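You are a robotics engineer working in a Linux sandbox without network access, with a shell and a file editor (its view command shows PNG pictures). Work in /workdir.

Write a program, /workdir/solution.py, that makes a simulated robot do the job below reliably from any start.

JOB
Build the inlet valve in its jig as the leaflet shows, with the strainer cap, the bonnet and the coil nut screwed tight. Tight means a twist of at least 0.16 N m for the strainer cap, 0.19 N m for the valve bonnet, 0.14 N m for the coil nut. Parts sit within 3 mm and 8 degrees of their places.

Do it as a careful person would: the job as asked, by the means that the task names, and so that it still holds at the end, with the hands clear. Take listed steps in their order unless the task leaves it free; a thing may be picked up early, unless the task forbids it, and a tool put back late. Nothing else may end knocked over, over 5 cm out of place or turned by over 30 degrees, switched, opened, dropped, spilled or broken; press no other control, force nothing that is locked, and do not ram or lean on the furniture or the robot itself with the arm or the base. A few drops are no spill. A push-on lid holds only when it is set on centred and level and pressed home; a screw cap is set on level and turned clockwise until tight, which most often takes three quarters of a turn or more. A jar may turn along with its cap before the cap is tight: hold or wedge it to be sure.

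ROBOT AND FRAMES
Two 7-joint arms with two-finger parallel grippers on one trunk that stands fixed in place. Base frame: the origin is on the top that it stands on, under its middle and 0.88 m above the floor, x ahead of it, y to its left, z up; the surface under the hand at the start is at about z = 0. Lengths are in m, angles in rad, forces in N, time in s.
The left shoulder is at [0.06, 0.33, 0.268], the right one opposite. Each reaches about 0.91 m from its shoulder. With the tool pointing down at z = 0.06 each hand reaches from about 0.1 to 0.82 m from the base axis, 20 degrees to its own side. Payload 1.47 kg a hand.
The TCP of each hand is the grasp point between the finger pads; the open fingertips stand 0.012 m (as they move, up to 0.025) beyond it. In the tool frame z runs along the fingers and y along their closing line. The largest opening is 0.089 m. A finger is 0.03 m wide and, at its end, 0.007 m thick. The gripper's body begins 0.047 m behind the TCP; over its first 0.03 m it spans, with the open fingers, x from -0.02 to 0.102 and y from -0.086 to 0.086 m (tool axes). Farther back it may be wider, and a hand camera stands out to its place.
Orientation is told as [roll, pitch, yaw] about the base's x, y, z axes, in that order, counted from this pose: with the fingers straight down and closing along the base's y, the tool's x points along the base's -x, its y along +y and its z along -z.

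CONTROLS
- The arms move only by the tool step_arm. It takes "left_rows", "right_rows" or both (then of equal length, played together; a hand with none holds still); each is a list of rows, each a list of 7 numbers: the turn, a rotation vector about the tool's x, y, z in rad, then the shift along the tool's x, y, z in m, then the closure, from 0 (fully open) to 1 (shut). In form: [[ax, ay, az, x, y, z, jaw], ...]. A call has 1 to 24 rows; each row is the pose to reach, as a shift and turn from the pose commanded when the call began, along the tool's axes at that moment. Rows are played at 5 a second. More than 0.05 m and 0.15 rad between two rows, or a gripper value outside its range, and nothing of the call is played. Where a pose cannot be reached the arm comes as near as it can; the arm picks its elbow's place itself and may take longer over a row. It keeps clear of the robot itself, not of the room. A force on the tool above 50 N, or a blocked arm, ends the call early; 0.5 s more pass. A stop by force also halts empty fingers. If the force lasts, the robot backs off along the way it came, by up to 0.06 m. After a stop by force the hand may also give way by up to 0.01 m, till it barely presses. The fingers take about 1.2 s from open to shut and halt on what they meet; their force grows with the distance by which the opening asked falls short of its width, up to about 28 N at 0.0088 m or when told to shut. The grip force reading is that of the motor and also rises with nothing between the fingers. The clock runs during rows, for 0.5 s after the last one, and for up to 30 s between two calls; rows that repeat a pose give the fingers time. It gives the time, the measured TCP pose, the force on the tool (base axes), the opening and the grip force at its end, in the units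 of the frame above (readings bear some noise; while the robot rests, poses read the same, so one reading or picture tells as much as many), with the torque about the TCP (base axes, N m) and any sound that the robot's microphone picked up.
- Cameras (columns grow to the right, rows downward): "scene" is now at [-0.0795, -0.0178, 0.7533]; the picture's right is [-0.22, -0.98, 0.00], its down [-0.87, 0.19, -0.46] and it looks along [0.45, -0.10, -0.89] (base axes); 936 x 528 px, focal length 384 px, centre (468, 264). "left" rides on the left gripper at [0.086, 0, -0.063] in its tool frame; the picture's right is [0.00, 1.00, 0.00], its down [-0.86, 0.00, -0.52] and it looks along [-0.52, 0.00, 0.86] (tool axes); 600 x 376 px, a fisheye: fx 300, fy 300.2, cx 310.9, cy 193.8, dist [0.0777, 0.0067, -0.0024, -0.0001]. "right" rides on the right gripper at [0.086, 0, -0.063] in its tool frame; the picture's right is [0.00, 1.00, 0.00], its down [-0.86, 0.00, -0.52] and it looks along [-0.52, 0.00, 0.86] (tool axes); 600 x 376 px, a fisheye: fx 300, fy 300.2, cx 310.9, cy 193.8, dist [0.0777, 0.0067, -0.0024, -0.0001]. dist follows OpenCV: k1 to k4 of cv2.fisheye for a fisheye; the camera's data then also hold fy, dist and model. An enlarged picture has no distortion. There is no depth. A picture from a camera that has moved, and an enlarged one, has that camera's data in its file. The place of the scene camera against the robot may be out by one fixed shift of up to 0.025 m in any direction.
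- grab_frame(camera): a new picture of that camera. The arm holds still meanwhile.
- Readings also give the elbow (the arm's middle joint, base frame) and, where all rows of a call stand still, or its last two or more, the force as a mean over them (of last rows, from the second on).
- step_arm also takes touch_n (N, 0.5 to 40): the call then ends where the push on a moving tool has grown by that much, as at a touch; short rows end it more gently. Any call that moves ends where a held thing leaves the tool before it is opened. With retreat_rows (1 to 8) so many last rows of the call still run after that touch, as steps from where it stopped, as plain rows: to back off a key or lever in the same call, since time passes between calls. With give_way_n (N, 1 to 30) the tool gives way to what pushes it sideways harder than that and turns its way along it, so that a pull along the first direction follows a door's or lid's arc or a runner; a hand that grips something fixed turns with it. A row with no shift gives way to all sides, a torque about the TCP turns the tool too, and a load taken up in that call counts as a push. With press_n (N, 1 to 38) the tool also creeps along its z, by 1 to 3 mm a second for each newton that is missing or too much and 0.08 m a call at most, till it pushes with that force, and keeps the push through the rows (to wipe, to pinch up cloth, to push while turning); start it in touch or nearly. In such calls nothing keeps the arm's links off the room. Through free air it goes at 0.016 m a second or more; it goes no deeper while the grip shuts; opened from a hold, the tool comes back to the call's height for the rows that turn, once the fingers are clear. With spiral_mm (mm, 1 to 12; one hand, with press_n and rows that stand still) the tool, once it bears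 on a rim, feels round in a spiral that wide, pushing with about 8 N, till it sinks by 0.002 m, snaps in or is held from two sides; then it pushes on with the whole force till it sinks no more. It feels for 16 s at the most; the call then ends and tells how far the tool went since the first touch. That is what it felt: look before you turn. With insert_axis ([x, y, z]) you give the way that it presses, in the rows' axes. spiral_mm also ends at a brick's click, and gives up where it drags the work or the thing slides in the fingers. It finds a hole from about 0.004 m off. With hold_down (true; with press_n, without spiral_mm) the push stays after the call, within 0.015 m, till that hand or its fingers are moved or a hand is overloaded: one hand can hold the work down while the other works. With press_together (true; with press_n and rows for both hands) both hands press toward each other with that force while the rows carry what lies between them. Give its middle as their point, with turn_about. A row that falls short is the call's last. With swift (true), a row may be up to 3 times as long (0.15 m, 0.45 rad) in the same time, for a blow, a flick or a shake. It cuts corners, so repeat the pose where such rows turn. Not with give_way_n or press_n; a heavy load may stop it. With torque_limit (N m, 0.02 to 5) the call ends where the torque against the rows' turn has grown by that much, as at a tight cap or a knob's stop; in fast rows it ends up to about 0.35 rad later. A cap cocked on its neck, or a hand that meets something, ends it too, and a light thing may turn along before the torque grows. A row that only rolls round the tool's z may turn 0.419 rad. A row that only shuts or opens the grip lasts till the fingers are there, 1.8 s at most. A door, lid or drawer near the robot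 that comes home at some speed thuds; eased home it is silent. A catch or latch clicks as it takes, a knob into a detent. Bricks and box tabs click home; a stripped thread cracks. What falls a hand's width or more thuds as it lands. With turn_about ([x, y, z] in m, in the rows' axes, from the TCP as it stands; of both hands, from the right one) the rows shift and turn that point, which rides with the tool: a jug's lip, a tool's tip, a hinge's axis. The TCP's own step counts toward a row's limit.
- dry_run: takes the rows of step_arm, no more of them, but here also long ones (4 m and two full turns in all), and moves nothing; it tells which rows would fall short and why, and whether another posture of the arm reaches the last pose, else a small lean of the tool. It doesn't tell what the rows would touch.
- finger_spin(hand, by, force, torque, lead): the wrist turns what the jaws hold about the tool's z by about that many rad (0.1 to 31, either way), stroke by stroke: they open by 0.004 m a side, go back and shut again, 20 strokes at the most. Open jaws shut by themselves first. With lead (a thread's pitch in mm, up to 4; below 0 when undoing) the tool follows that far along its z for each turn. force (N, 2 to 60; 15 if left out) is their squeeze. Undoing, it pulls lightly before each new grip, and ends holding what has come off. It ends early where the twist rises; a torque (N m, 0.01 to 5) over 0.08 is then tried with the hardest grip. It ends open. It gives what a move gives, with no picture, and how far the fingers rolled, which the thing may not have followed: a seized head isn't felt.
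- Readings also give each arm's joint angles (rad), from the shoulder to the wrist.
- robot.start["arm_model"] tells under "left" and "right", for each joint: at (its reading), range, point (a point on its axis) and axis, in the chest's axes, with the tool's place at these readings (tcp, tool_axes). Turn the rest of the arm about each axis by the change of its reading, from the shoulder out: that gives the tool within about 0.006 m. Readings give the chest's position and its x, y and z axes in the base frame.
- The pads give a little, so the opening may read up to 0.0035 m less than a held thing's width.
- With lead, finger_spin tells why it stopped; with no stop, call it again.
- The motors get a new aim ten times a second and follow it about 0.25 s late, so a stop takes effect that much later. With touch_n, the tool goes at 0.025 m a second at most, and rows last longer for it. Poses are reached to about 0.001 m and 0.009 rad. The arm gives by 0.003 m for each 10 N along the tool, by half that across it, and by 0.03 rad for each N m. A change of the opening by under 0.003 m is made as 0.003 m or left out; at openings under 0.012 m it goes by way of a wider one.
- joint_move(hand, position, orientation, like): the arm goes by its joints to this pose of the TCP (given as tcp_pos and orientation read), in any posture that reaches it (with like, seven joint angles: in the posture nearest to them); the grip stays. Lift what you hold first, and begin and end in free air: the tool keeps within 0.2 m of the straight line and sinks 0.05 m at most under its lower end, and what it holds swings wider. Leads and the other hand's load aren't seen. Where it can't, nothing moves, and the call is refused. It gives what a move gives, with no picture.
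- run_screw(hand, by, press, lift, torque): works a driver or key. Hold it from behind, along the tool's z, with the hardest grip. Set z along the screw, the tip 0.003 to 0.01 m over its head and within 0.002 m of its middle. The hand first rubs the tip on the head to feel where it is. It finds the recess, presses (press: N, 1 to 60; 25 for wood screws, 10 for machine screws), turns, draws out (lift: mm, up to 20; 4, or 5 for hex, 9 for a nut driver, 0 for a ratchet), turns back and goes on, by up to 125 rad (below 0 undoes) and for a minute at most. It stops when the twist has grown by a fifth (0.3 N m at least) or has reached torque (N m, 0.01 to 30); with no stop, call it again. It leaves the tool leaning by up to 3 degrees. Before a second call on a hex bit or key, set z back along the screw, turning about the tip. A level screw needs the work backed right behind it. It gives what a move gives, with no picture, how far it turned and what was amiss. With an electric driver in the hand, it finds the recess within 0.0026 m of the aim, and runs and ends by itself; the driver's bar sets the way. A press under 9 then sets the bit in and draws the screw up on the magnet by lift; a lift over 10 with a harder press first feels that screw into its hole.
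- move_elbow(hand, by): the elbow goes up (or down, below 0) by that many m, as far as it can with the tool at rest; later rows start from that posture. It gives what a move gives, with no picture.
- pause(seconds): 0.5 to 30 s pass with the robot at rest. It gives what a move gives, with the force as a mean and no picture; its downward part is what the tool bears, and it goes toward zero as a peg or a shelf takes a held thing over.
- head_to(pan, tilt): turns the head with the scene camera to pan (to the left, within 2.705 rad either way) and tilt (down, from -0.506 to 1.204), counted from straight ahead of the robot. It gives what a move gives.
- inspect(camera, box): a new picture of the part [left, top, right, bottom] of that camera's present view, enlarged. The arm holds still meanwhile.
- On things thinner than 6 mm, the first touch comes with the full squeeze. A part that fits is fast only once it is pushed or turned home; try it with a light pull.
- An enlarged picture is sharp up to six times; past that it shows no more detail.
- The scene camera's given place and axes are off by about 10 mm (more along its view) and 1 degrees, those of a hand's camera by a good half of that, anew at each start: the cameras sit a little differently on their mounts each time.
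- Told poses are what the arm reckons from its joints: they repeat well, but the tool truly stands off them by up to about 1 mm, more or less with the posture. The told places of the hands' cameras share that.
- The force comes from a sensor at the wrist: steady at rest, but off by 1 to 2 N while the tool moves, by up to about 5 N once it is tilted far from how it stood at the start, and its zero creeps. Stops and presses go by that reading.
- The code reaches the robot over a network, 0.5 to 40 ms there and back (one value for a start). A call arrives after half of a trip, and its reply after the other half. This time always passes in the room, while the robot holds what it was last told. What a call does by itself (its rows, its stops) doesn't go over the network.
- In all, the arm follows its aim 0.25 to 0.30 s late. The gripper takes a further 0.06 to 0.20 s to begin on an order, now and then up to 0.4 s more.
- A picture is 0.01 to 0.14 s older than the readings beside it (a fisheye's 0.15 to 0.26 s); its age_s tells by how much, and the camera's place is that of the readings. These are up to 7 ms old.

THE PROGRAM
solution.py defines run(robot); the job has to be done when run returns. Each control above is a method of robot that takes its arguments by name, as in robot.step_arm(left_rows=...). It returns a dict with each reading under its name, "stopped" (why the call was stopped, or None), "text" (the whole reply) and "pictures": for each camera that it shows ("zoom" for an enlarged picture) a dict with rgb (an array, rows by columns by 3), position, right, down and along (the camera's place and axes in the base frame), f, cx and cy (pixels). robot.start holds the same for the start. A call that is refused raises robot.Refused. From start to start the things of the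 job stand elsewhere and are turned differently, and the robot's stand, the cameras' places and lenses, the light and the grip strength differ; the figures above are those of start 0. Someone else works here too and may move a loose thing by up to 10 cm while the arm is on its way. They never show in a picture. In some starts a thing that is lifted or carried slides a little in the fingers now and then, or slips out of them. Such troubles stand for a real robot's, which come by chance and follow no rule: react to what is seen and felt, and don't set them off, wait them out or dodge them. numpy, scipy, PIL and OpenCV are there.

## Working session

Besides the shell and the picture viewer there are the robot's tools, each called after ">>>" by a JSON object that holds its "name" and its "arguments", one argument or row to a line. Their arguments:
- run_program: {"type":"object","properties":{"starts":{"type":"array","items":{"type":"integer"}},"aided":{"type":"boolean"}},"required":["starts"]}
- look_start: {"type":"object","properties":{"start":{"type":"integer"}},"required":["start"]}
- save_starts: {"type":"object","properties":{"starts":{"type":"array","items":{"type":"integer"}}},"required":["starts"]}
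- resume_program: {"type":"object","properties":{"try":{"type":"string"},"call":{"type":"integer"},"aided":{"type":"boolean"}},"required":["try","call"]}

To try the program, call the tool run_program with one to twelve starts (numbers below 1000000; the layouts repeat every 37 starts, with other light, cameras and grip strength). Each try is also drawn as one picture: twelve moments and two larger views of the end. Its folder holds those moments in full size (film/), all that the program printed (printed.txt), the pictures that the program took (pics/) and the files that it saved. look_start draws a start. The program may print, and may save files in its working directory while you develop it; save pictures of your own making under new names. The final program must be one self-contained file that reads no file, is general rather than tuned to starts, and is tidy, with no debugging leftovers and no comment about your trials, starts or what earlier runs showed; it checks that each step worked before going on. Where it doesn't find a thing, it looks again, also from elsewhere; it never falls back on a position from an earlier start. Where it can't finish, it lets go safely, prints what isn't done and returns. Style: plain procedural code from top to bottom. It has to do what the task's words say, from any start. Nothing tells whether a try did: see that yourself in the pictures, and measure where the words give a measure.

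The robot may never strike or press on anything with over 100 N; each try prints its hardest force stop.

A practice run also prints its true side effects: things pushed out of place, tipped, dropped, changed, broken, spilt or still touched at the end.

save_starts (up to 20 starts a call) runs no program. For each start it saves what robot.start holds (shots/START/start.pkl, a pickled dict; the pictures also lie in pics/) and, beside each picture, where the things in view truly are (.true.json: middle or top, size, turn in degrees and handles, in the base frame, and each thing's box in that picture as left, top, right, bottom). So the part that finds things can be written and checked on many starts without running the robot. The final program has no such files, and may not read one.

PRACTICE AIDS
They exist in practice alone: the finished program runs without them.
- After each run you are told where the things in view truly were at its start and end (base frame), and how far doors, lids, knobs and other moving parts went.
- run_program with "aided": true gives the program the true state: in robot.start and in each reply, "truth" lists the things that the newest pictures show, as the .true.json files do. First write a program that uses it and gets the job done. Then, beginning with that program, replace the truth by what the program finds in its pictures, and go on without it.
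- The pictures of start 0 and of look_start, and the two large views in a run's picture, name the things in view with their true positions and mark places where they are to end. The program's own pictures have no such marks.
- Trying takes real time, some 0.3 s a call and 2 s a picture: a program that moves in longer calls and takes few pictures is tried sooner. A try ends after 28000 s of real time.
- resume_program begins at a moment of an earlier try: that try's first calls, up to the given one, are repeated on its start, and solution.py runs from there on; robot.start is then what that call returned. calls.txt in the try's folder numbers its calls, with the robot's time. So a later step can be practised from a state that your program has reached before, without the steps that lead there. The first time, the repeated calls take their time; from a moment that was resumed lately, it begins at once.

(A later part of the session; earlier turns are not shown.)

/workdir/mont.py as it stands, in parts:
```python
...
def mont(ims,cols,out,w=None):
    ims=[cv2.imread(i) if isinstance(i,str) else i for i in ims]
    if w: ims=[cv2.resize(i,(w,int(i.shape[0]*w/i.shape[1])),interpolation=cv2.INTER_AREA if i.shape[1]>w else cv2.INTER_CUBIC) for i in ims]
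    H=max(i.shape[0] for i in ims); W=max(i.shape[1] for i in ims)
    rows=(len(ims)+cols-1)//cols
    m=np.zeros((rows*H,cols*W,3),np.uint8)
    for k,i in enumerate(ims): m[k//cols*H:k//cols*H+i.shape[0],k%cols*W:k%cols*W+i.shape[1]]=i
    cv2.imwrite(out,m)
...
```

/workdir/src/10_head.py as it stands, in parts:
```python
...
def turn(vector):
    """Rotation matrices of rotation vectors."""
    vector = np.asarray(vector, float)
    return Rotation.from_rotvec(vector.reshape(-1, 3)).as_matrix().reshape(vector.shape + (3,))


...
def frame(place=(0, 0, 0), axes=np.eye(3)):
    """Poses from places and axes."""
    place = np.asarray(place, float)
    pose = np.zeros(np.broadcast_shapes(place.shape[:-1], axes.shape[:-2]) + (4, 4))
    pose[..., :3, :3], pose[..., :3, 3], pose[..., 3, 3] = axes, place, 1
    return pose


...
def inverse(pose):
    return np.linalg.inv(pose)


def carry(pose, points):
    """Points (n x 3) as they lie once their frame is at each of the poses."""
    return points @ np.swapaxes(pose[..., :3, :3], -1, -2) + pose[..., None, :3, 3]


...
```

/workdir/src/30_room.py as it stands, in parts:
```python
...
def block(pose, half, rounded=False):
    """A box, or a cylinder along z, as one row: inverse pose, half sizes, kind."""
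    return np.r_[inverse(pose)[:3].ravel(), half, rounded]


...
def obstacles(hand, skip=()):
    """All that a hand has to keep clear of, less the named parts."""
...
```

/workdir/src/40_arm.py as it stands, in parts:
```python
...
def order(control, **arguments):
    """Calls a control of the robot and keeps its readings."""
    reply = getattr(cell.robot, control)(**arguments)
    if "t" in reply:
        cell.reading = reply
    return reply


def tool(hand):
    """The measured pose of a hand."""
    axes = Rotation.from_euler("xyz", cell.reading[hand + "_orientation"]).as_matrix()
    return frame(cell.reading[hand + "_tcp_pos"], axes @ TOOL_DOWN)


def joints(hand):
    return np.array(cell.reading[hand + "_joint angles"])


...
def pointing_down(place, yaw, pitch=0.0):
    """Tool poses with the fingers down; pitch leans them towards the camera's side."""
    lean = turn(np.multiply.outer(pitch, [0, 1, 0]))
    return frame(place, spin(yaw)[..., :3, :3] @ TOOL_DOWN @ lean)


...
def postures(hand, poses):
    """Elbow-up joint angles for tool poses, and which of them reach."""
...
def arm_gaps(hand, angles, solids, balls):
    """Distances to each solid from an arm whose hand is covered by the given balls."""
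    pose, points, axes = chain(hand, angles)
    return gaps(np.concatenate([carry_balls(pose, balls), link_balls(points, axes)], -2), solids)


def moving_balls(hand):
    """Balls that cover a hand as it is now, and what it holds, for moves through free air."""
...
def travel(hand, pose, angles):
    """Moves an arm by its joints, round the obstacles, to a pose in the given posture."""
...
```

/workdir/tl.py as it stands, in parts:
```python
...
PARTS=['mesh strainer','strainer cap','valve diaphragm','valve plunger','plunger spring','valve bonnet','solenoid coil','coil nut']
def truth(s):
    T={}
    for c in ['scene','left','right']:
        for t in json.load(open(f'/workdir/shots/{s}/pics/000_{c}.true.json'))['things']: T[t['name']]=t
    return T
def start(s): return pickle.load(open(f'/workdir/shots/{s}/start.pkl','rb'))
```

```bash
cd /workdir; cat vis0.py cal1.py tl.py tri.py exp/base0.py build.py mont.py
```

```text
import numpy as np, cv2, pickle
from types import SimpleNamespace as NS
from scipy.spatial.transform import Rotation as Rot
from scipy.optimize import least_squares
def rotv(v): return cv2.Rodrigues(np.asarray(v,float))[0]
import os
TCP=int(os.environ.get('TCP',1))
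RN=np.array([[0,1,0],[-np.cos(.5411),0,-np.sin(.5411)],[-np.sin(.5411),0,np.cos(.5411)]]).T
def mkview(pic,mount=np.zeros(6)):
    R=np.column_stack([pic['right'],pic['down'],pic['along']]); u,_,vt=np.linalg.svd(R); R=u@vt
    img=cv2.GaussianBlur(np.log(pic['rgb'].astype(np.float32)+25),(0,0),0.9)
    gx=cv2.Sobel(img,-1,1,0,scale=1/8); gy=cv2.Sobel(img,-1,0,1,scale=1/8)
    J=np.dstack([(gx*gx).sum(2),(gx*gy).sum(2),(gy*gy).sum(2)])
    g0=max(10*np.median(J[...,0]+J[...,2]),0.02**2)
    Js=cv2.GaussianBlur(J,(0,0),1.0)
    F=np.dstack([Js[...,0]-Js[...,2],2*Js[...,1]])/(Js[...,0]+Js[...,2]+g0)[...,None]
    v=NS(rgb=pic['rgb'],p0=np.array(pic['position']),R0=R,f=pic['f'],c=np.array([pic['cx'],pic['cy']]),J=J,F=F,g0=g0,pic=pic)
    if TCP and pic.get('pose') is not None: p,Rt=pic['pose']; v.p0=p+Rt@[.086,0,-.063]; v.R0=Rt@RN
    setmount(v,mount); return v
def setmount(v,m): v.p=v.p0+v.R0@m[:3]; v.R=v.R0@rotv(m[3:6])
def proj(v,P):
    d=(P-v.p)@v.R; return v.c+v.f*d[...,:2]/d[...,2:]
def samp(img,uv):
    uv=np.asarray(uv,np.float32); s=uv.shape[:-1]; u=uv.reshape(-1,2); n=len(u); w=1024
    u=np.vstack([u,np.zeros((-n%w,2),np.float32)]).reshape(-1,w,2)
    o=cv2.remap(img,u,None,cv2.INTER_LINEAR); return o.reshape(-1,*img.shape[2:])[:n].reshape(*s,*img.shape[2:])
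def normals(v,P,T):
    uv=proj(v,P); t=proj(v,P+1e-4*T)-uv; t/=np.linalg.norm(t,axis=-1,keepdims=True)+1e-12
    return uv,np.stack([-t[...,1],t[...,0]],-1)
def search(v,uv,n,r):
    F=np.pad(v.F,((r,r),(r,r),(0,0))); W=np.lib.stride_tricks.sliding_window_view(F,(2*r+1,2*r+1),(0,1))
    k=np.round(uv).astype(int); ok=(k>=0).all(1)&(k<600).all(1); k=k[ok]; n=n[ok]
    w=np.stack([n[:,0]**2-n[:,1]**2,2*n[:,0]*n[:,1]],1).astype(np.float32)
    sc=np.tensordot(w,W[k[:,1],k[:,0]],2); i=np.unravel_index(sc.argmax(),sc.shape)
    return np.array([i[1]-r,i[0]-r]),sc[i]/len(uv)
def peaks(v,uv,n,gate):
    d=np.arange(-np.ceil(gate)-1,np.ceil(gate)+1.1,0.5); t=n[:,::-1]*[1,-1]
    J=sum(samp(v.J,uv[:,None]+d[:,None]*n[:,None]+k*t[:,None]) for k in(-1.5,0,1.5))/3
    e=J[...,0]*n[:,:1]**2+2*J[...,1]*n[:,:1]*n[:,1:]+J[...,2]*n[:,1:]**2
    a,b,c=e[:,:-4],e[:,2:-2],e[:,4:]
    tr=(J[...,0]+J[...,2])[:,2:-2]
    s=np.clip(2*b-tr,0,None)/(tr+v.g0*0.5)*((b>=e[:,1:-3])&(b>e[:,3:-1]))
    k=(s*np.exp(-(d[2:-2]/gate)**2)).argmax(1); i=np.arange(len(k))
    a,b,c=np.log(a[i,k]+1e-9),np.log(b[i,k]+1e-9),np.log(c[i,k]+1e-9)
    off=d[2:-2][k]+np.clip(0.5*(a-c)/np.minimum(a-2*b+c,-1e-6),-.5,.5)
    return np.nan_to_num(off),np.nan_to_num(s[i,k])
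def circle(c,r,n=60,R=np.eye(3)):
    a=np.arange(n)*2*np.pi/n; u=np.stack([np.cos(a),np.sin(a),0*a],1)
    return np.array(c)+r*u@R.T,np.stack([-u[:,1],u[:,0],u[:,2]],1)@R.T
from vis0 import *
from mont import mont
S=pickle.load(open('runs/009_start33/shots.pkl','rb'))
V=[mkview(s) for s in S if s['tag'] in('valve','big')]
def model(g):
    P=[];T=[]
    for c,r in [((g[0],g[1],0.047),g[4]),((g[0],g[1],0.047),g[5]),((g[2],g[3],0.047),g[6]),((g[2],g[3],0.047),g[7])]:
        p,t=circle(c,r); P.append(p);T.append(t)
    return np.vstack(P),np.vstack(T)
g=np.array([0.265,-0.150,0.265,-0.080,0.0194,0.0181,0.0105,0.0092]); m=np.zeros(6)
V0=V[::2]; obs=[]
for v in V0:
    P,T=model(g); o=[]
    for sl in (slice(0,120),slice(120,240)):
        uv,n=normals(v,P[sl],T[sl]); sh,sc=search(v,uv,n,50); o.append(uv.mean(0)+sh); print(sh,round(sc,2),end='  ')
    obs.append(o); print()
def res(x):
    gg=np.r_[x[6:10],g[4:]]; P,T=model(gg); r=[]
    for v,o in zip(V0,obs):
        setmount(v,x[:6]); r+=[proj(v,P[:120]).mean(0)-o[0],proj(v,P[120:]).mean(0)-o[1]]
    return np.concatenate(r)
s=least_squares(res,np.r_[m,g[:4]],loss='soft_l1',x_scale=1e-3); print(s.x.round(4),s.fun.round(1))
x=np.r_[s.x,g[4:]]
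for gate in [3,2,2,1.5,1.5]:
    D=[]
    for v in V0:
        setmount(v,x[:6]); uv,n=normals(v,*model(x[6:])); off,w=peaks(v,uv,n,gate); D.append((uv+off[:,None]*n,n,np.sqrt(w)))
    def res(x):
        P,T=model(x[6:]); r=[]
        for v,(t,n,w) in zip(V0,D):
            setmount(v,x[:6]); r.append(((proj(v,P)-t)*n).sum(1)*w)
        return np.concatenate(r)
    s=least_squares(res,x,loss='cauchy',f_scale=gate/2,x_scale=1e-3); x=s.x; print((x*1000).round(2),s.fun.std().round(2))
ims=[]
for v in V:
    setmount(v,x[:6]); P,T=model(x[6:]); uv,n=normals(v,P,T)
    sh=np.zeros(2)
    for it in range(4):
        off,w=peaks(v,uv+sh,n,2.5 if v.f>1000 else 1.5); w=w/(1+off**2); sh+=np.linalg.lstsq(n*w[:,None],off*w,rcond=None)[0]
    dist=np.linalg.norm(v.p-P.mean(0)); print((sh*dist/v.f*1000).round(2),end=' ' if v.f<1000 else '\n')
    im=v.rgb[...,::-1].copy()
    for u in uv: cv2.circle(im,tuple(np.round(u*8).astype(int)),6,(255,0,255),-1,cv2.LINE_AA,3)
    ims.append(im)
mont([ims[i] for i in (4,5,19)],3,'pics/a.png'); np.save('mount33.npy',x)
import json,pickle
PARTS=['mesh strainer','strainer cap','valve diaphragm','valve plunger','plunger spring','valve bonnet','solenoid coil','coil nut']
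def truth(s):
    T={}
    for c in ['scene','left','right']:
        for t in json.load(open(f'/workdir/shots/{s}/pics/000_{c}.true.json'))['things']: T[t['name']]=t
    return T
def start(s): return pickle.load(open(f'/workdir/shots/{s}/start.pkl','rb'))
from tl import *
import numpy as np
def ray(c,uv):
    x=(uv[0]-c['cx'])/c['f']; y=(uv[1]-c['cy'])/c.get('fy',c['f'])
    if c.get('model')=='fisheye':
        td=np.hypot(x,y); k=c['dist']; th=td
        for _ in range(20): th=td/(1+k[0]*th**2+k[1]*th**4+k[2]*th**6+k[3]*th**8)
        d=np.array([np.sin(th)*x/td,np.sin(th)*y/td,np.cos(th)])
    else: d=np.array([x,y,1]); d=d/np.linalg.norm(d)
    return np.array(c['position']),d[0]*np.array(c['right'])+d[1]*np.array(c['down'])+d[2]*np.array(c['along'])
def tri(obs):
    A=np.zeros((3,3));b=np.zeros(3);R=[ray(c,uv) for c,uv in obs]
    for o,d in R: M=np.eye(3)-np.outer(d,d);A+=M;b+=M@o
    p=np.linalg.solve(A,b)
    return p.round(3),round(max(np.linalg.norm(np.cross(p-o,d)) for o,d in R),3)
def onz(c,uv,z):
    o,d=ray(c,uv); return (o+d*(z-o[2])/d[2]).round(3)
import numpy as np, time, cv2, pickle
from types import SimpleNamespace
from scipy.spatial.transform import Rotation as Rot
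R0=np.diag([-1.,1,-1])
S=SimpleNamespace()
def rotv(v): return cv2.Rodrigues(np.asarray(v,float))[0]
def logr(R): return Rot.from_matrix(R).as_rotvec()
def pose(h,r=None):
    r=r or S.last
    return np.array(r[h+'_tcp_pos']), Rot.from_euler('xyz',r[h+'_orientation']).as_matrix()@R0
def joints(h): return np.array(S.last[h+'_joint angles'])
def fk(h,q):
    m=S.model[h]; R=np.eye(3); t=np.array(S.chest,float); pts=[];ax=[]
    for w,p,a,qi in zip(m['axis'],m['point'],m['at'],q):
        w=np.array(w);p=np.array(p)
        pts.append(R@p+t); ax.append(R@w)
        Ri=rotv(w*(qi-a)); t=t+R@(p-Ri@p); R=R@Ri
    return R@m['tcp']+t, R@np.array(m['tool_axes']).T, np.array(pts), np.array(ax)
def ik(h,p,R,q):
    q=np.array(q,float); lo,hi=np.array(S.model[h]['range']).T
    for i in range(80):
        pp,RR,pts,ax=fk(h,q)
        e=np.r_[p-pp,0.3*logr(R@RR.T),-0.02*q[2]]
        J=np.vstack([np.cross(ax,pp-pts).T,0.3*ax.T,0.02*np.eye(7)[2]])
        d=np.linalg.solve(J.T@J+1e-5*np.eye(7),J.T@e); d*=min(1,0.4/abs(d).max())
        q=np.clip(q+d,lo+.03,hi-.03)
        if abs(d).max()<1e-4: break
    return q if np.linalg.norm(e[:6])<1e-3 else None
def seed(h,p,R):
    sh=np.array(S.model[h]['point'][0]); s=np.sign(S.model[h]['axis'][0][2])
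    az=np.arctan2(p[1]-sh[1],p[0]-sh[0]); yaw=np.arctan2(-R[1,0],-R[0,0])
    j7=(s*(az-yaw)+2*np.pi)%(2*np.pi)-np.pi
    return np.array([s*az,-0.3,0,2.2,0,1.0,j7])
def call(n,**k):
    r=getattr(S.robot,n)(**k)
    if 't' in r: S.last=r
    if r.get('stopped'): print('STOP',n,r['stopped'][:110])
    return r
def Rtool(yaw,pitch=0,roll=0): return rotv([0,0,yaw])@R0@rotv([0,pitch,0])@rotv([roll,0,0])
def jmove(h,p,R,q=None):
    p=np.array(p,float)
    q=ik(h,p,R,seed(h,p,R) if q is None else q)
    if q is None: print('no ik',p); return None
    return call('joint_move',hand=h,position=p.tolist(),orientation=Rot.from_matrix(R@R0).as_euler('xyz').tolist(),like=q.tolist())
def line(h,p,R=None,step=0.03,hold=1,**k):
    p0,Rc=pose(h); R=Rc if R is None else R
    d=Rc.T@(np.array(p)-p0); w=logr(Rc.T@R)
    n=int(max(1,np.ceil(np.linalg.norm(d)/step),np.ceil(np.linalg.norm(w)/0.14)))
    rows=[[*map(float,w*i/n),*map(float,d*i/n),S.jaw[h]] for i in range(1,n+1)]
    return call('step_arm',**{h+'_rows':rows+[rows[-1]]*hold},**k)
def jaw(h,j):
    S.jaw[h]=j; return call('step_arm',**{h+'_rows':[[0,0,0,0,0,0,j]]})
def proj(c,P):
    d=np.array(P)-c['position']; x,y,z=d@c['right'],d@c['down'],d@c['along']
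    if c.get('model')=='fisheye':
        r=np.hypot(x,y); th=np.arctan2(r,z); k=c['dist']
        td=th*(1+k[0]*th**2+k[1]*th**4+k[2]*th**6+k[3]*th**8)
        return np.array([c['cx']+c['f']*td*x/r,c['cy']+c['fy']*td*y/r])
    return np.array([c['cx']+c['f']*x/z,c['cy']+c['f']*y/z])
def toldcam(h):
    p,R=pose(h); c=dict(S.robot.start['pictures'][h]); p0,Rs=pose(h,S.robot.start)
    c['position']=p+R@Rs.T@(c['position']-p0)
    for k in('right','down','along'): c[k]=R@Rs.T@c[k]
    return c
def zoom(h,P,w,tag=''):
    u,v=proj(toldcam(h),P)
    r=S.robot.inspect(camera=h,box=[int(max(u-w,0)),int(max(v-w,0)),int(min(u+w,599)),int(min(v+w,375))])
    c=r['pictures']['zoom']; S.shots.append(dict(c,tag=tag,hand=h,pose=pose(h),q=joints(h),width=S.last[h+'_grip_width'],truth=r.get('truth'))); return c
def frame(h,tag=''):
    r=S.robot.grab_frame(camera=h); c=r['pictures'][h]
    S.shots.append(dict(c,tag=tag,hand=h,pose=pose(h) if h!='scene' else None,truth=r.get('truth'))); return c
def init(robot):
    S.robot=robot; S.last=robot.start; S.model=robot.start['arm_model']; S.chest=robot.start['chest position']; S.jaw=dict(left=0,right=0); S.shots=[]; S.t0=time.time()
def show(tag,h):
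    r=S.last; print(tag,r['t'],r[h+'_tcp_pos'],r[h+'_orientation'],r[h+'_joint angles'],r[h+'_contact_force'],r[h+'_grip_width'],r[h+'_gripper_force'],round(time.time()-S.t0,1))
def save(): pickle.dump(S.shots,open('shots.pkl','wb'))
import sys,glob
s=''.join(open(f).read() for f in sorted(glob.glob('/workdir/src/*.py')))
for f in sys.argv[1:]: s+='\n'+open(f).read()
open('/workdir/solution.py','w').write(s.rstrip()+'\n')
import sys,cv2,numpy as np
def mont(ims,cols,out,w=None):
    ims=[cv2.imread(i) if isinstance(i,str) else i for i in ims]
    if w: ims=[cv2.resize(i,(w,int(i.shape[0]*w/i.shape[1])),interpolation=cv2.INTER_AREA if i.shape[1]>w else cv2.INTER_CUBIC) for i in ims]
    H=max(i.shape[0] for i in ims); W=max(i.shape[1] for i in ims)
    rows=(len(ims)+cols-1)//cols
    m=np.zeros((rows*H,cols*W,3),np.uint8)
    for k,i in enumerate(ims): m[k//cols*H:k//cols*H+i.shape[0],k%cols*W:k%cols*W+i.shape[1]]=i
    cv2.imwrite(out,m)
if __name__=='__main__':
    mont(sys.argv[4:],int(sys.argv[2]),sys.argv[1],int(sys.argv[3]) or None)
```

View /workdir/start0/pics/000_scene.png

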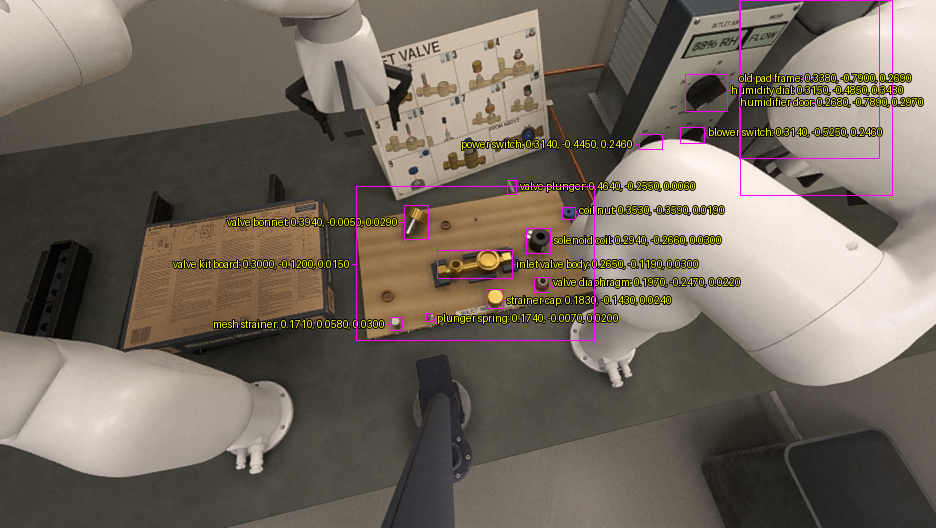

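```bash
cd /workdir; ls pics runs runs/009_start33 | head -80; python3 - <<'E'
from tl import *
for s in (33,23,16,4):
    T=truth(s); print(s)
    for n in PARTS:
        t=T.get(n)
        if t: print('  ',{k:v for k,v in t.items() if k not in('box',)})
E
```

```text
pics:
a.png
b.png
m.png

runs:
003_start3
004_start3
005_start3
006_start3
007_start13
008_start33
009_start33
010_start33

runs/009_start33:
calls.txt
film
film.png
pics
printed.txt
shots.pkl
solution.py
33
   {'name': 'mesh strainer', 'centre': [0.322, -0.046, 0.03], 'size': [0.015, 0.015, 0.036], 'yaw': -166.0, 'tilt': 0, 'foot_top_z': [0.012, 0.048]}
   {'name': 'strainer cap', 'centre': [0.186, -0.191, 0.024], 'size': [0.032, 0.032, 0.024], 'yaw': 39.0, 'tilt': 0, 'foot_top_z': [0.012, 0.036]}
   {'name': 'valve diaphragm', 'centre': [0.327, -0.3, 0.022], 'size': [0.032, 0.032, 0.02], 'yaw': -1.0, 'tilt': 0, 'foot_top_z': [0.012, 0.032]}
   {'name': 'valve plunger', 'centre': [0.328, -0.175, 0.033], 'size': [0.013, 0.013, 0.042], 'yaw': -47.0, 'tilt': 0, 'foot_top_z': [0.012, 0.054]}
   {'name': 'plunger spring', 'centre': [0.172, 0.119, 0.02], 'size': [0.012, 0.012, 0.016], 'yaw': -126.0, 'tilt': 0, 'foot_top_z': [0.012, 0.028]}
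   {'name': 'valve bonnet', 'centre': [0.398, -0.17, 0.029], 'size': [0.05, 0.05, 0.071], 'yaw': -148.0, 'tilt': 113, 'foot_top_z': [-0.008, 0.066]}
   {'name': 'solenoid coil', 'centre': [0.378, -0.237, 0.03], 'size': [0.042, 0.05, 0.036], 'yaw': 85.0, 'tilt': 0, 'foot_top_z': [0.012, 0.049]}
   {'name': 'coil nut', 'centre': [0.331, 0.012, 0.019], 'size': [0.028, 0.028, 0.014], 'yaw': 31.0, 'tilt': 0, 'foot_top_z': [0.012, 0.026]}
23
   {'name': 'mesh strainer', 'centre': [0.415, 0.142, 0.008], 'size': [0.015, 0.015, 0.036], 'yaw': 0.0, 'tilt': 90, 'foot_top_z': [-0.001, 0.017]}
   {'name': 'strainer cap', 'centre': [0.133, -0.098, 0.016], 'size': [0.032, 0.032, 0.024], 'yaw': -83.0, 'tilt': 90, 'foot_top_z': [-0.003, 0.035]}
   {'name': 'valve diaphragm', 'centre': [0.324, -0.115, 0.022], 'size': [0.032, 0.032, 0.02], 'yaw': -180.0, 'tilt': 0, 'foot_top_z': [0.012, 0.032]}
   {'name': 'valve plunger', 'centre': [0.447, 0.067, 0.021], 'size': [0.013, 0.013, 0.042], 'yaw': 28.0, 'tilt': 0, 'foot_top_z': [0.0, 0.042]}
   {'name': 'plunger spring', 'centre': [0.219, -0.37, 0.006], 'size': [0.012, 0.012, 0.016], 'yaw': -167.0, 'tilt': 90, 'foot_top_z': [-0.002, 0.013]}
   {'name': 'valve bonnet', 'centre': [0.402, 0.025, 0.029], 'size': [0.05, 0.05, 0.071], 'yaw': -56.0, 'tilt': 113, 'foot_top_z': [-0.008, 0.066]}
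   {'name': 'solenoid coil', 'centre': [0.295, 0.032, 0.03], 'size': [0.042, 0.05, 0.036], 'yaw': 38.0, 'tilt': 0, 'foot_top_z': [0.012, 0.049]}
   {'name': 'coil nut', 'centre': [0.165, -0.038, 0.019], 'size': [0.028, 0.028, 0.014], 'yaw': 108.0, 'tilt': 0, 'foot_top_z': [0.012, 0.026]}
16
   {'name': 'mesh strainer', 'centre': [0.356, -0.004, 0.03], 'size': [0.015, 0.015, 0.036], 'yaw': -20.0, 'tilt': 0, 'foot_top_z': [0.012, 0.048]}
   {'name': 'strainer cap', 'centre': [0.323, -0.18, 0.024], 'size': [0.032, 0.032, 0.024], 'yaw': 87.0, 'tilt': 0, 'foot_top_z': [0.012, 0.036]}
   {'name': 'valve diaphragm', 'centre': [0.186, -0.058, 0.022], 'size': [0.032, 0.032, 0.02], 'yaw': -67.0, 'tilt': 0, 'foot_top_z': [0.012, 0.032]}
   {'name': 'valve plunger', 'centre': [0.277, -0.044, 0.033], 'size': [0.013, 0.013, 0.042], 'yaw': 116.0, 'tilt': 0, 'foot_top_z': [0.012, 0.054]}
   {'name': 'plunger spring', 'centre': [0.282, -0.419, 0.008], 'size': [0.012, 0.012, 0.016], 'yaw': -121.0, 'tilt': 0, 'foot_top_z': [0.0, 0.016]}
   {'name': 'valve bonnet', 'centre': [0.478, -0.158, 0.017], 'size': [0.05, 0.05, 0.071], 'yaw': -91.0, 'tilt': 113, 'foot_top_z': [-0.024, 0.059]}
   {'name': 'solenoid coil', 'centre': [0.221, -0.453, 0.019], 'size': [0.042, 0.05, 0.036], 'yaw': 170.0, 'tilt': 90, 'foot_top_z': [-0.007, 0.046]}
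   {'name': 'coil nut', 'centre': [0.352, -0.118, 0.019], 'size': [0.028, 0.028, 0.014], 'yaw': 58.0, 'tilt': 0, 'foot_top_z': [0.012, 0.026]}
4
   {'name': 'mesh strainer', 'centre': [0.203, -0.103, 0.03], 'size': [0.015, 0.015, 0.036], 'yaw': 96.0, 'tilt': 0, 'foot_top_z': [0.012, 0.048]}
   {'name': 'strainer cap', 'centre': [0.196, -0.212, 0.024], 'size': [0.032, 0.032, 0.024], 'yaw': 121.0, 'tilt': 0, 'foot_top_z': [0.012, 0.036]}
   {'name': 'valve diaphragm', 'centre': [0.114, -0.167, 0.012], 'size': [0.032, 0.032, 0.02], 'yaw': -175.0, 'tilt': 113, 'foot_top_z': [-0.01, 0.034]}
   {'name': 'valve plunger', 'centre': [0.286, 0.04, 0.033], 'size': [0.013, 0.013, 0.042], 'yaw': -141.0, 'tilt': 0, 'foot_top_z': [0.012, 0.054]}
   {'name': 'plunger spring', 'centre': [0.236, 0.018, 0.02], 'size': [0.012, 0.012, 0.016], 'yaw': -52.0, 'tilt': 0, 'foot_top_z': [0.012, 0.028]}
   {'name': 'valve bonnet', 'centre': [0.096, -0.062, 0.017], 'size': [0.05, 0.05, 0.071], 'yaw': 132.0, 'tilt': 113, 'foot_top_z': [-0.02, 0.055]}
   {'name': 'solenoid coil', 'centre': [0.4, -0.205, 0.03], 'size': [0.042, 0.05, 0.036], 'yaw': 156.0, 'tilt': 0, 'foot_top_z': [0.012, 0.049]}
   {'name': 'coil nut', 'centre': [0.202, -0.357, 0.019], 'size': [0.028, 0.028, 0.014], 'yaw': 122.0, 'tilt': 0, 'foot_top_z': [0.012, 0.026]}
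```

```bash
cd /workdir; cat > exp/p1.py <<'E'
import pickle, time
HOLDERS=[(-0.060,0.190,0.015,0.022),(0.081,0.041,0.015,0.022),(0.082,-0.029,0.004,0.024)]
SZ={}
def part_solids(name,pose):
    return [block(pose,[SZ[name][0]/2,SZ[name][0]/2,SZ[name][1]/2],True)]
CAM=frame([0.086,0,-0.063],turn([0,-0.5411,0])@np.array([[0,-1.,0],[1,0,0],[0,0,1]]))
shots=[]
def zoom(h,P,half,tag):
    c=cell.robot.start['pictures'][h]
    x,y,z=carry(inverse(tool(h)@CAM),np.array([P]))[0]
    r=np.hypot(x,y)+1e-9; th=np.arctan2(r,z); k=c['dist']; td=th*(1+k[0]*th**2+k[1]*th**4)
    u,v=c['cx']+c['f']*td*x/r,c['cy']+c['fy']*td*y/r
    w=max(50,300*half/z)
    rr=cell.robot.inspect(camera=h,box=[int(max(u-w,0)),int(max(v-w,0)),int(min(u+w,599)),int(min(v+w,375))])
    shots.append(dict(rr['pictures']['zoom'],tag=tag,hand=h,tcp=tool(h),q=joints(h),truth=rr.get('truth'),target=np.array(P)))
def viewfrom(h,P,dist,yaws,pitch):
    yaws=np.array(yaws,float)
    base=pointing_down([0,0,0],yaws,np.full(len(yaws),pitch))
    off=carry(base@CAM,np.array([[0,0,dist]]))[:,0]
    poses=frame(np.array(P)-off)@base
    q,ok=postures(h,poses)
    g=arm_gaps(h,q,obstacles(h),moving_balls(h)).min(-1)
    for i in np.flatnonzero(ok&(g>0.008)):
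        try: travel(h,poses[i],q[i])
        except Trouble as t: print('trouble',t); continue
        order('pause',seconds=0.5); return True
    return False
def go(h,p,yaw):
    pose=pointing_down(p,yaw); q,ok=postures(h,pose); travel(h,pose,q)
def run(robot):
    t0=time.time()
    cell.robot=robot; cell.reading=robot.start; cell.held=None; cell.poses={}
    cell.aim={h:tool(h) for h in HANDS}; cell.closure={h:0. for h in HANDS}
    tr=robot.start['truth']; tr=tr['things'] if isinstance(tr,dict) else tr
    T={t['name']:t for t in tr}
    cell.board=frame([*T['valve kit board']['centre'][:2],0]); cell.leaflet=frame([0.48,cell.board[1,3],0])
    names=['mesh strainer','strainer cap','valve diaphragm','valve plunger','plunger spring','valve bonnet','solenoid coil','coil nut']
    for n in names:
        if n in T:
            s=T[n]['size']; SZ[n]=(max(s[:2]),s[2]) if T[n]['tilt']<5 else (max(s),max(s)*0.8); cell.poses[n]=frame(T[n]['centre'])
    print('seen',list(cell.poses))
    go('left',[0.35,0.3,0.35],1.5)
    h='right'; V=carry(cell.board,np.array([[-0.035,0.0,0.047]]))[0]
    for yaw,pitch,d in [(0,0,0.17),(1.5,0,0.3),(-1.5,0,0.2),(3.1,0,0.2),(0.7,0.5,0.22),(2.3,0.5,0.22),(-1,-0.35,0.25),(-2.3,0.5,0.22)]:
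        if viewfrom(h,V,d,yaw+np.array([0,.3,-.3,.6,-.6]),pitch): zoom(h,V,0.066,'valve')
    plain=all(T[n]['tilt']<5 for n in cell.poses if n!='valve bonnet')
    for n in cell.poses:
        if not plain and T[n]['tilt']<5: continue
        P=np.array(T[n]['centre'])
        views=[(0,0,0.165),(2.1,0,0.165),(-2.1,0,0.165),(-1,0.65,0.19),(1,0.65,0.19),(3.1,0.65,0.19),(0,-0.5,0.2)]
        for yaw,pitch,d in views:
            if viewfrom(h,P,d,yaw+np.array([0,.3,-.3,.6,-.6,.9,-.9]),pitch): zoom(h,P,max(T[n]['size'])*0.65,n)
    if plain:
        for i,(x,y,r,z) in enumerate(HOLDERS):
            P=carry(cell.board,np.array([[x,y,0.017]]))[0]
            for yaw,pitch,d in [(0,0,0.165),(2,0.65,0.2)]:
                if viewfrom(h,P,d,yaw+np.array([0,.3,-.3,.6,-.6,.9,-.9]),pitch): zoom(h,P,0.02,'holder%d'%i)
    pickle.dump(shots,open('shots.pkl','wb')); print(len(shots),time.time()-t0,cell.reading['t'])
E
python3 build.py exp/p1.py; python3 -c "import solution; print(solution.CAM.round(3))"
```

```text
[[ 0.    -0.857 -0.515  0.086]
 [ 1.     0.     0.     0.   ]
 [ 0.    -0.515  0.857 -0.063]
 [ 0.     0.     0.     1.   ]]
```

>>> {"name": "run_program", "arguments": {
  "starts": [33],
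  "aided": true
}}

```text
start 33: the program ran to its end; ended at 275 s after 173 calls; force stops 0; side effects: none; picture: runs/011_start33/film.png
truly, at the start (base frame, m): mesh strainer middle [0.322, -0.046, 0.03], turned -166.0 degrees; valve diaphragm middle [0.327, -0.3, 0.022], turned -1.0 degrees; valve plunger middle [0.328, -0.175, 0.033], turned -47.0 degrees; plunger spring middle [0.172, 0.119, 0.02], turned -126.0 degrees; solenoid coil middle [0.378, -0.237, 0.03], turned 85.0 degrees; strainer cap middle [0.186, -0.191, 0.024], turned 39.0 degrees; valve bonnet middle [0.398, -0.17, 0.029], turned -148.0 degrees; coil nut middle [0.331, 0.012, 0.019], turned 31.0 degrees; power switch middle [0.314, -0.445, 0.246], turned to 0.0 degrees (shut 0.0, open 70.0); humidity dial middle [0.315, -0.485, 0.348], turned to 0.0 degrees (shut 0.0, open 270.0); blower switch middle [0.314, -0.525, 0.246], turned to 0.0 degrees (shut 0.0, open 70.0); inlet valve body middle [0.265, -0.119, 0.03], turned -90.0 degrees; water valve lever middle [0.206, -0.475, 0.065], turned to 0.0 degrees (shut 0.0, open 90.0); valve kit board middle [0.3, -0.12, 0.015], turned -90.0 degrees; water panel carton middle [0.323, 0.338, 0.082], turned -90.0 degrees; valve leaflet middle [0.615, -0.147, 0.133], turned -92.0 degrees
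truly, at the end (base frame, m): mesh strainer middle [0.322, -0.046, 0.03], turned -166.0 degrees; valve diaphragm middle [0.327, -0.3, 0.022], turned -1.0 degrees; valve plunger middle [0.328, -0.175, 0.033], turned -47.0 degrees; plunger spring middle [0.172, 0.119, 0.02], turned -126.0 degrees; solenoid coil middle [0.378, -0.237, 0.03], turned 85.0 degrees; strainer cap middle [0.186, -0.191, 0.024], turned 39.0 degrees; valve bonnet middle [0.398, -0.17, 0.029], turned -148.0 degrees; coil nut middle [0.331, 0.012, 0.019], turned 31.0 degrees; valve kit board middle [0.3, -0.12, 0.015], turned -90.0 degrees; inlet valve body middle [0.265, -0.119, 0.03], turned -90.0 degrees; valve leaflet middle [0.615, -0.147, 0.133], turned -92.0 degrees; water panel carton middle [0.323, 0.338, 0.082], turned -90.0 degrees; new pad frame middle [0.392, 0.421, 0.029], turned -92.0 degrees; power switch middle [0.314, -0.445, 0.246], turned to 0.0 degrees (shut 0.0, open 70.0); water valve lever middle [0.206, -0.475, 0.065], turned to 0.0 degrees (shut 0.0, open 90.0)
truly, parts that move: power switch turns from 0 (shut) to 70 (open) degrees: 0 at the start, 0 to 0 on the way, 0 at the end; humidity dial turns from 0 (shut) to 270 (open) degrees: 0 at the start, 0 to 0 on the way, 0 at the end; blower switch turns from 0 (shut) to 70 (open) degrees: 0 at the start, 0 to 0 on the way, 0 at the end; water valve lever turns from 0 (shut) to 90 (open) degrees: 0 at the start, 0 to 0 on the way, 0 at the end
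seen ['mesh strainer', 'strainer cap', 'valve diaphragm', 'valve plunger', 'plunger spring', 'valve bonnet', 'solenoid coil', 'coil nut']
52 173.07655096054077 275.0
```

>>> {"name": "run_program", "arguments": {
  "starts": [23,16,4,0],
  "aided": true
}}

```text
start 23: the program ran to its end; ended at 108 s after 67 calls; force stops 0; side effects: none; picture: runs/012_start23/film.png
truly, at the start (base frame, m): mesh strainer middle [0.415, 0.142, 0.008], turned 0.0 degrees; valve diaphragm middle [0.324, -0.115, 0.022], turned -180.0 degrees; valve plunger middle [0.447, 0.067, 0.021], turned 28.0 degrees; plunger spring middle [0.219, -0.37, 0.006], turned -167.0 degrees; solenoid coil middle [0.295, 0.032, 0.03], turned 38.0 degrees; strainer cap middle [0.133, -0.098, 0.016], turned -83.0 degrees; valve bonnet middle [0.402, 0.025, 0.029], turned -56.0 degrees; coil nut middle [0.165, -0.038, 0.019], turned 108.0 degrees; valve leaflet middle [0.622, -0.054, 0.133], turned -82.0 degrees; water panel carton middle [0.323, 0.338, 0.082], turned -90.0 degrees; valve kit board middle [0.3, -0.12, 0.015], turned -90.0 degrees; inlet valve body middle [0.265, -0.119, 0.03], turned -90.0 degrees; power switch middle [0.314, -0.445, 0.246], turned to 0.0 degrees (shut 0.0, open 70.0); humidity dial middle [0.315, -0.485, 0.348], turned to 0.0 degrees (shut 0.0, open 270.0); new pad frame middle [0.392, 0.421, 0.029], turned -92.0 degrees; blower switch middle [0.314, -0.525, 0.246], turned to 0.0 degrees (shut 0.0, open 70.0)
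truly, at the end (base frame, m): mesh strainer middle [0.415, 0.142, 0.008], turned 0.0 degrees; valve diaphragm middle [0.324, -0.115, 0.022], turned -180.0 degrees; valve plunger middle [0.447, 0.067, 0.021], turned 28.0 degrees; plunger spring middle [0.219, -0.37, 0.006], turned -167.0 degrees; solenoid coil middle [0.295, 0.032, 0.03], turned 38.0 degrees; strainer cap middle [0.133, -0.098, 0.016], turned -83.0 degrees; valve bonnet middle [0.402, 0.025, 0.029], turned -56.0 degrees; coil nut middle [0.165, -0.038, 0.019], turned 108.0 degrees; valve kit board middle [0.3, -0.12, 0.015], turned -90.0 degrees; inlet valve body middle [0.265, -0.119, 0.03], turned -90.0 degrees; water panel carton middle [0.323, 0.338, 0.082], turned -90.0 degrees; valve leaflet middle [0.622, -0.054, 0.133], turned -82.0 degrees; new pad frame middle [0.392, 0.421, 0.029], turned -92.0 degrees
truly, parts that move: power switch turns from 0 (shut) to 70 (open) degrees: 0 at the start, 0 to 0 on the way, 0 at the end; humidity dial turns from 0 (shut) to 270 (open) degrees: 0 at the start, 0 to 0 on the way, 0 at the end; blower switch turns from 0 (shut) to 70 (open) degrees: 0 at the start, 0 to 0 on the way, 0 at the end; water valve lever turns from 0 (shut) to 90 (open) degrees: 0 at the start, 0 to 0 on the way, 0 at the end
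seen ['mesh strainer', 'strainer cap', 'valve diaphragm', 'valve plunger', 'plunger spring', 'valve bonnet', 'solenoid coil', 'coil nut']
19 71.68100690841675 107.6

start 16: the program ran to its end; ended at 59 s after 36 calls; force stops 0; side effects: none; picture: runs/012_start16/film.png
truly, at the start (base frame, m): mesh strainer middle [0.356, -0.004, 0.03], turned -20.0 degrees; valve diaphragm middle [0.186, -0.058, 0.022], turned -67.0 degrees; valve plunger middle [0.277, -0.044, 0.033], turned 116.0 degrees; plunger spring middle [0.282, -0.419, 0.008], turned -121.0 degrees; solenoid coil middle [0.221, -0.453, 0.019], turned 170.0 degrees; strainer cap middle [0.323, -0.18, 0.024], turned 87.0 degrees; valve bonnet middle [0.478, -0.158, 0.017], turned -91.0 degrees; coil nut middle [0.352, -0.118, 0.019], turned 58.0 degrees; power switch middle [0.314, -0.495, 0.246], turned to 0.0 degrees (shut 0.0, open 70.0); humidity dial middle [0.315, -0.535, 0.348], turned to 0.0 degrees (shut 0.0, open 270.0); blower switch middle [0.314, -0.575, 0.246], turned to 0.0 degrees (shut 0.0, open 70.0); valve leaflet middle [0.611, -0.192, 0.133], turned -82.0 degrees; valve kit board middle [0.3, -0.17, 0.015], turned -90.0 degrees; inlet valve body middle [0.265, -0.169, 0.03], turned -90.0 degrees; water valve lever middle [0.206, -0.525, 0.065], turned to 0.0 degrees (shut 0.0, open 90.0); water panel carton middle [0.323, 0.288, 0.082], turned -90.0 degrees
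truly, at the end (base frame, m): mesh strainer middle [0.356, -0.004, 0.03], turned -20.0 degrees; valve diaphragm middle [0.186, -0.058, 0.022], turned -67.0 degrees; valve plunger middle [0.277, -0.044, 0.033], turned 116.0 degrees; plunger spring middle [0.282, -0.419, 0.008], turned -121.0 degrees; solenoid coil middle [0.221, -0.453, 0.019], turned 170.0 degrees; strainer cap middle [0.323, -0.18, 0.024], turned 87.0 degrees; valve bonnet middle [0.478, -0.158, 0.017], turned -91.0 degrees; coil nut middle [0.352, -0.118, 0.019], turned 58.0 degrees; water valve lever middle [0.206, -0.525, 0.065], turned to 0.0 degrees (shut 0.0, open 90.0); inlet valve body middle [0.265, -0.169, 0.03], turned -90.0 degrees; valve kit board middle [0.3, -0.17, 0.015], turned -90.0 degrees; water panel carton middle [0.323, 0.288, 0.082], turned -90.0 degrees; carton flap middle [0.323, 0.462, 0.081], turned to -0.0 degrees (shut 0.0, open 170.0); new pad frame middle [0.392, 0.371, 0.029], turned -92.0 degrees; valve leaflet middle [0.611, -0.192, 0.133], turned -82.0 degrees
truly, parts that move: power switch turns from 0 (shut) to 70 (open) degrees: 0 at the start, 0 to 0 on the way, 0 at the end; humidity dial turns from 0 (shut) to 270 (open) degrees: 0 at the start, 0 to 0 on the way, 0 at the end; blower switch turns from 0 (shut) to 70 (open) degrees: 0 at the start, 0 to 0 on the way, 0 at the end; water valve lever turns from 0 (shut) to 90 (open) degrees: 0 at the start, 0 to 0 on the way, 0 at the end; carton flap turns from 0 (shut) to 170 (open) degrees: -0 at the start, -0 to -0 on the way, -0 at the end
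seen ['mesh strainer', 'strainer cap', 'valve diaphragm', 'valve plunger', 'plunger spring', 'valve bonnet', 'solenoid coil', 'coil nut']
10 37.80464243888855 59.4

start 4: the program ran to its end; ended at 52 s after 35 calls; force stops 0; side effects: none; picture: runs/012_start4/film.png
truly, at the start (base frame, m): mesh strainer middle [0.203, -0.103, 0.03], turned 96.0 degrees; valve diaphragm middle [0.114, -0.167, 0.012], turned -175.0 degrees; valve plunger middle [0.286, 0.04, 0.033], turned -141.0 degrees; plunger spring middle [0.236, 0.018, 0.02], turned -52.0 degrees; solenoid coil middle [0.4, -0.205, 0.03], turned 156.0 degrees; strainer cap middle [0.196, -0.212, 0.024], turned 121.0 degrees; valve bonnet middle [0.096, -0.062, 0.017], turned 132.0 degrees; coil nut middle [0.202, -0.357, 0.019], turned 122.0 degrees; power switch middle [0.314, -0.445, 0.246], turned to 0.0 degrees (shut 0.0, open 70.0); humidity dial middle [0.315, -0.485, 0.348], turned to 0.0 degrees (shut 0.0, open 270.0); blower switch middle [0.314, -0.525, 0.246], turned to 0.0 degrees (shut 0.0, open 70.0); inlet valve body middle [0.265, -0.119, 0.03], turned -90.0 degrees; water valve lever middle [0.206, -0.475, 0.065], turned to 0.0 degrees (shut 0.0, open 90.0); water panel carton middle [0.323, 0.338, 0.082], turned -90.0 degrees; valve kit board middle [0.3, -0.12, 0.015], turned -90.0 degrees; valve leaflet middle [0.621, -0.133, 0.133], turned -103.0 degrees
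truly, at the end (base frame, m): mesh strainer middle [0.203, -0.103, 0.03], turned 96.0 degrees; valve diaphragm middle [0.114, -0.167, 0.012], turned -175.0 degrees; valve plunger middle [0.286, 0.04, 0.033], turned -141.0 degrees; plunger spring middle [0.236, 0.018, 0.02], turned -52.0 degrees; solenoid coil middle [0.4, -0.205, 0.03], turned 156.0 degrees; strainer cap middle [0.196, -0.212, 0.024], turned 121.0 degrees; valve bonnet middle [0.096, -0.062, 0.017], turned 132.0 degrees; coil nut middle [0.202, -0.357, 0.019], turned 122.0 degrees; inlet valve body middle [0.265, -0.119, 0.03], turned -90.0 degrees; valve kit board middle [0.3, -0.12, 0.015], turned -90.0 degrees; water panel carton middle [0.323, 0.338, 0.082], turned -90.0 degrees; new pad frame middle [0.392, 0.421, 0.029], turned -92.0 degrees
truly, parts that move: power switch turns from 0 (shut) to 70 (open) degrees: 0 at the start, 0 to 0 on the way, 0 at the end; humidity dial turns from 0 (shut) to 270 (open) degrees: 0 at the start, 0 to 0 on the way, 0 at the end; blower switch turns from 0 (shut) to 70 (open) degrees: 0 at the start, 0 to 0 on the way, 0 at the end; water valve lever turns from 0 (shut) to 90 (open) degrees: 0 at the start, 0 to 0 on the way, 0 at the end
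seen ['mesh strainer', 'strainer cap', 'valve diaphragm', 'valve plunger', 'plunger spring', 'valve bonnet', 'solenoid coil', 'coil nut']
trouble no clear way for the right arm
11 35.53804564476013 51.9

start 0: the program ran to its end; ended at 104 s after 62 calls; force stops 0; side effects: none; picture: runs/012_start0/film.png
truly, at the start (base frame, m): mesh strainer middle [0.171, 0.058, 0.03], turned -110.0 degrees; valve diaphragm middle [0.197, -0.247, 0.022], turned 102.0 degrees; valve plunger middle [0.464, -0.255, 0.006], turned -86.0 degrees; plunger spring middle [0.174, -0.007, 0.02], turned 120.0 degrees; solenoid coil middle [0.294, -0.266, 0.03], turned -44.0 degrees; strainer cap middle [0.183, -0.143, 0.024], turned 159.0 degrees; valve bonnet middle [0.394, -0.005, 0.029], turned 140.0 degrees; coil nut middle [0.353, -0.359, 0.019], turned -169.0 degrees; blower switch middle [0.314, -0.525, 0.246], turned to 0.0 degrees (shut 0.0, open 70.0); humidity dial middle [0.315, -0.485, 0.348], turned to -0.0 degrees (shut 0.0, open 270.0); power switch middle [0.314, -0.445, 0.246], turned to 0.0 degrees (shut 0.0, open 70.0); humidifier door middle [0.268, -0.789, 0.297], turned to 0.1 degrees (shut 0.0, open 112.0); water valve lever middle [0.206, -0.475, 0.065], turned to 0.0 degrees (shut 0.0, open 90.0); old pad frame middle [0.338, -0.79, 0.269], turned -90.0 degrees; inlet valve body middle [0.265, -0.119, 0.03], turned -90.0 degrees; valve kit board middle [0.3, -0.12, 0.015], turned -90.0 degrees
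truly, at the end (base frame, m): mesh strainer middle [0.171, 0.058, 0.03], turned -110.0 degrees; valve diaphragm middle [0.197, -0.247, 0.022], turned 102.0 degrees; valve plunger middle [0.464, -0.255, 0.006], turned -86.0 degrees; plunger spring middle [0.174, -0.007, 0.02], turned 120.0 degrees; solenoid coil middle [0.294, -0.266, 0.03], turned -44.0 degrees; strainer cap middle [0.183, -0.143, 0.024], turned 159.0 degrees; valve bonnet middle [0.394, -0.005, 0.029], turned 140.0 degrees; coil nut middle [0.353, -0.359, 0.019], turned -169.0 degrees; valve kit board middle [0.3, -0.12, 0.015], turned -90.0 degrees; inlet valve body middle [0.265, -0.119, 0.03], turned -90.0 degrees; water panel carton middle [0.323, 0.338, 0.082], turned -90.0 degrees; valve leaflet middle [0.624, -0.166, 0.133], turned -78.0 degrees; new pad frame middle [0.392, 0.421, 0.029], turned -92.0 degrees
truly, parts that move: blower switch turns from 0 (shut) to 70 (open) degrees: 0 at the start, 0 to 0 on the way, 0 at the end; humidity dial turns from 0 (shut) to 270 (open) degrees: -0 at the start, -0 to -0 on the way, -0 at the end; power switch turns from 0 (shut) to 70 (open) degrees: 0 at the start, 0 to 0 on the way, 0 at the end; humidifier door turns from 0 (shut) to 112 (open) degrees: 0.1 at the start, 0.1 to 0.1 on the way, 0.1 at the end; water valve lever turns from 0 (shut) to 90 (open) degrees: 0 at the start, 0 to 0 on the way, 0 at the end
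seen ['mesh strainer', 'strainer cap', 'valve diaphragm', 'valve plunger', 'plunger spring', 'valve bonnet', 'solenoid coil', 'coil nut']
16 69.25001120567322 104.5
```

```bash
cd /workdir; cat > show.py <<'E'
import sys,pickle,cv2
from mont import mont
S=pickle.load(open(sys.argv[1]+'/shots.pkl','rb'))
if len(sys.argv)==2: print([(i,s['tag']) for i,s in enumerate(S)]); sys.exit()
ims=[]
for i in map(int,sys.argv[4:]):
    im=S[i]['rgb'][...,::-1].copy(); cv2.putText(im,str(i),(5,30),0,1,(255,0,255),2); ims.append(im)
mont(ims,int(sys.argv[2]),'pics/a.png',int(sys.argv[3]))
E
python3 show.py runs/011_start33
```

```text
[(0, 'valve'), (1, 'valve'), (2, 'valve'), (3, 'valve'), (4, 'valve'), (5, 'valve'), (6, 'valve'), (7, 'mesh strainer'), (8, 'mesh strainer'), (9, 'mesh strainer'), (10, 'mesh strainer'), (11, 'mesh strainer'), (12, 'mesh strainer'), (13, 'mesh strainer'), (14, 'strainer cap'), (15, 'strainer cap'), (16, 'valve diaphragm'), (17, 'valve plunger'), (18, 'valve plunger'), (19, 'valve plunger'), (20, 'valve plunger'), (21, 'valve plunger'), (22, 'valve plunger'), (23, 'valve plunger'), (24, 'plunger spring'), (25, 'plunger spring'), (26, 'plunger spring'), (27, 'plunger spring'), (28, 'valve bonnet'), (29, 'valve bonnet'), (30, 'valve bonnet'), (31, 'valve bonnet'), (32, 'valve bonnet'), (33, 'valve bonnet'), (34, 'solenoid coil'), (35, 'solenoid coil'), (36, 'solenoid coil'), (37, 'solenoid coil'), (38, 'solenoid coil'), (39, 'solenoid coil'), (40, 'coil nut'), (41, 'coil nut'), (42, 'coil nut'), (43, 'coil nut'), (44, 'coil nut'), (45, 'coil nut'), (46, 'coil nut'), (47, 'holder0'), (48, 'holder1'), (49, 'holder1'), (50, 'holder2'), (51, 'holder2')]
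```

```bash
cd /workdir; python3 show.py runs/011_start33 4 450 7 10 13 14 15 16 17 20 23 24 26 27; cp pics/a.png pics/b.png;  python3 show.py runs/011_start33 4 450 28 29 30 31 32 33 34 37 38 39 40 43; for s in 23 16 4 0; do python3 show.py runs/012_start$s; done
```

```text
[(0, 'valve'), (1, 'valve'), (2, 'valve'), (3, 'valve'), (4, 'valve'), (5, 'valve'), (6, 'valve'), (7, 'mesh strainer'), (8, 'mesh strainer'), (9, 'mesh strainer'), (10, 'strainer cap'), (11, 'strainer cap'), (12, 'plunger spring'), (13, 'valve bonnet'), (14, 'valve bonnet'), (15, 'valve bonnet'), (16, 'valve bonnet'), (17, 'valve bonnet'), (18, 'valve bonnet')]
[(0, 'valve'), (1, 'valve'), (2, 'valve'), (3, 'valve'), (4, 'valve'), (5, 'valve'), (6, 'valve'), (7, 'valve bonnet'), (8, 'valve bonnet'), (9, 'solenoid coil')]
[(0, 'valve'), (1, 'valve'), (2, 'valve'), (3, 'valve'), (4, 'valve'), (5, 'valve'), (6, 'valve'), (7, 'valve diaphragm'), (8, 'valve diaphragm'), (9, 'valve bonnet'), (10, 'valve bonnet')]
[(0, 'valve'), (1, 'valve'), (2, 'valve'), (3, 'valve'), (4, 'valve'), (5, 'valve'), (6, 'valve'), (7, 'valve plunger'), (8, 'valve plunger'), (9, 'valve plunger'), (10, 'valve bonnet'), (11, 'valve bonnet'), (12, 'valve bonnet'), (13, 'valve bonnet'), (14, 'valve bonnet'), (15, 'valve bonnet')]
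```

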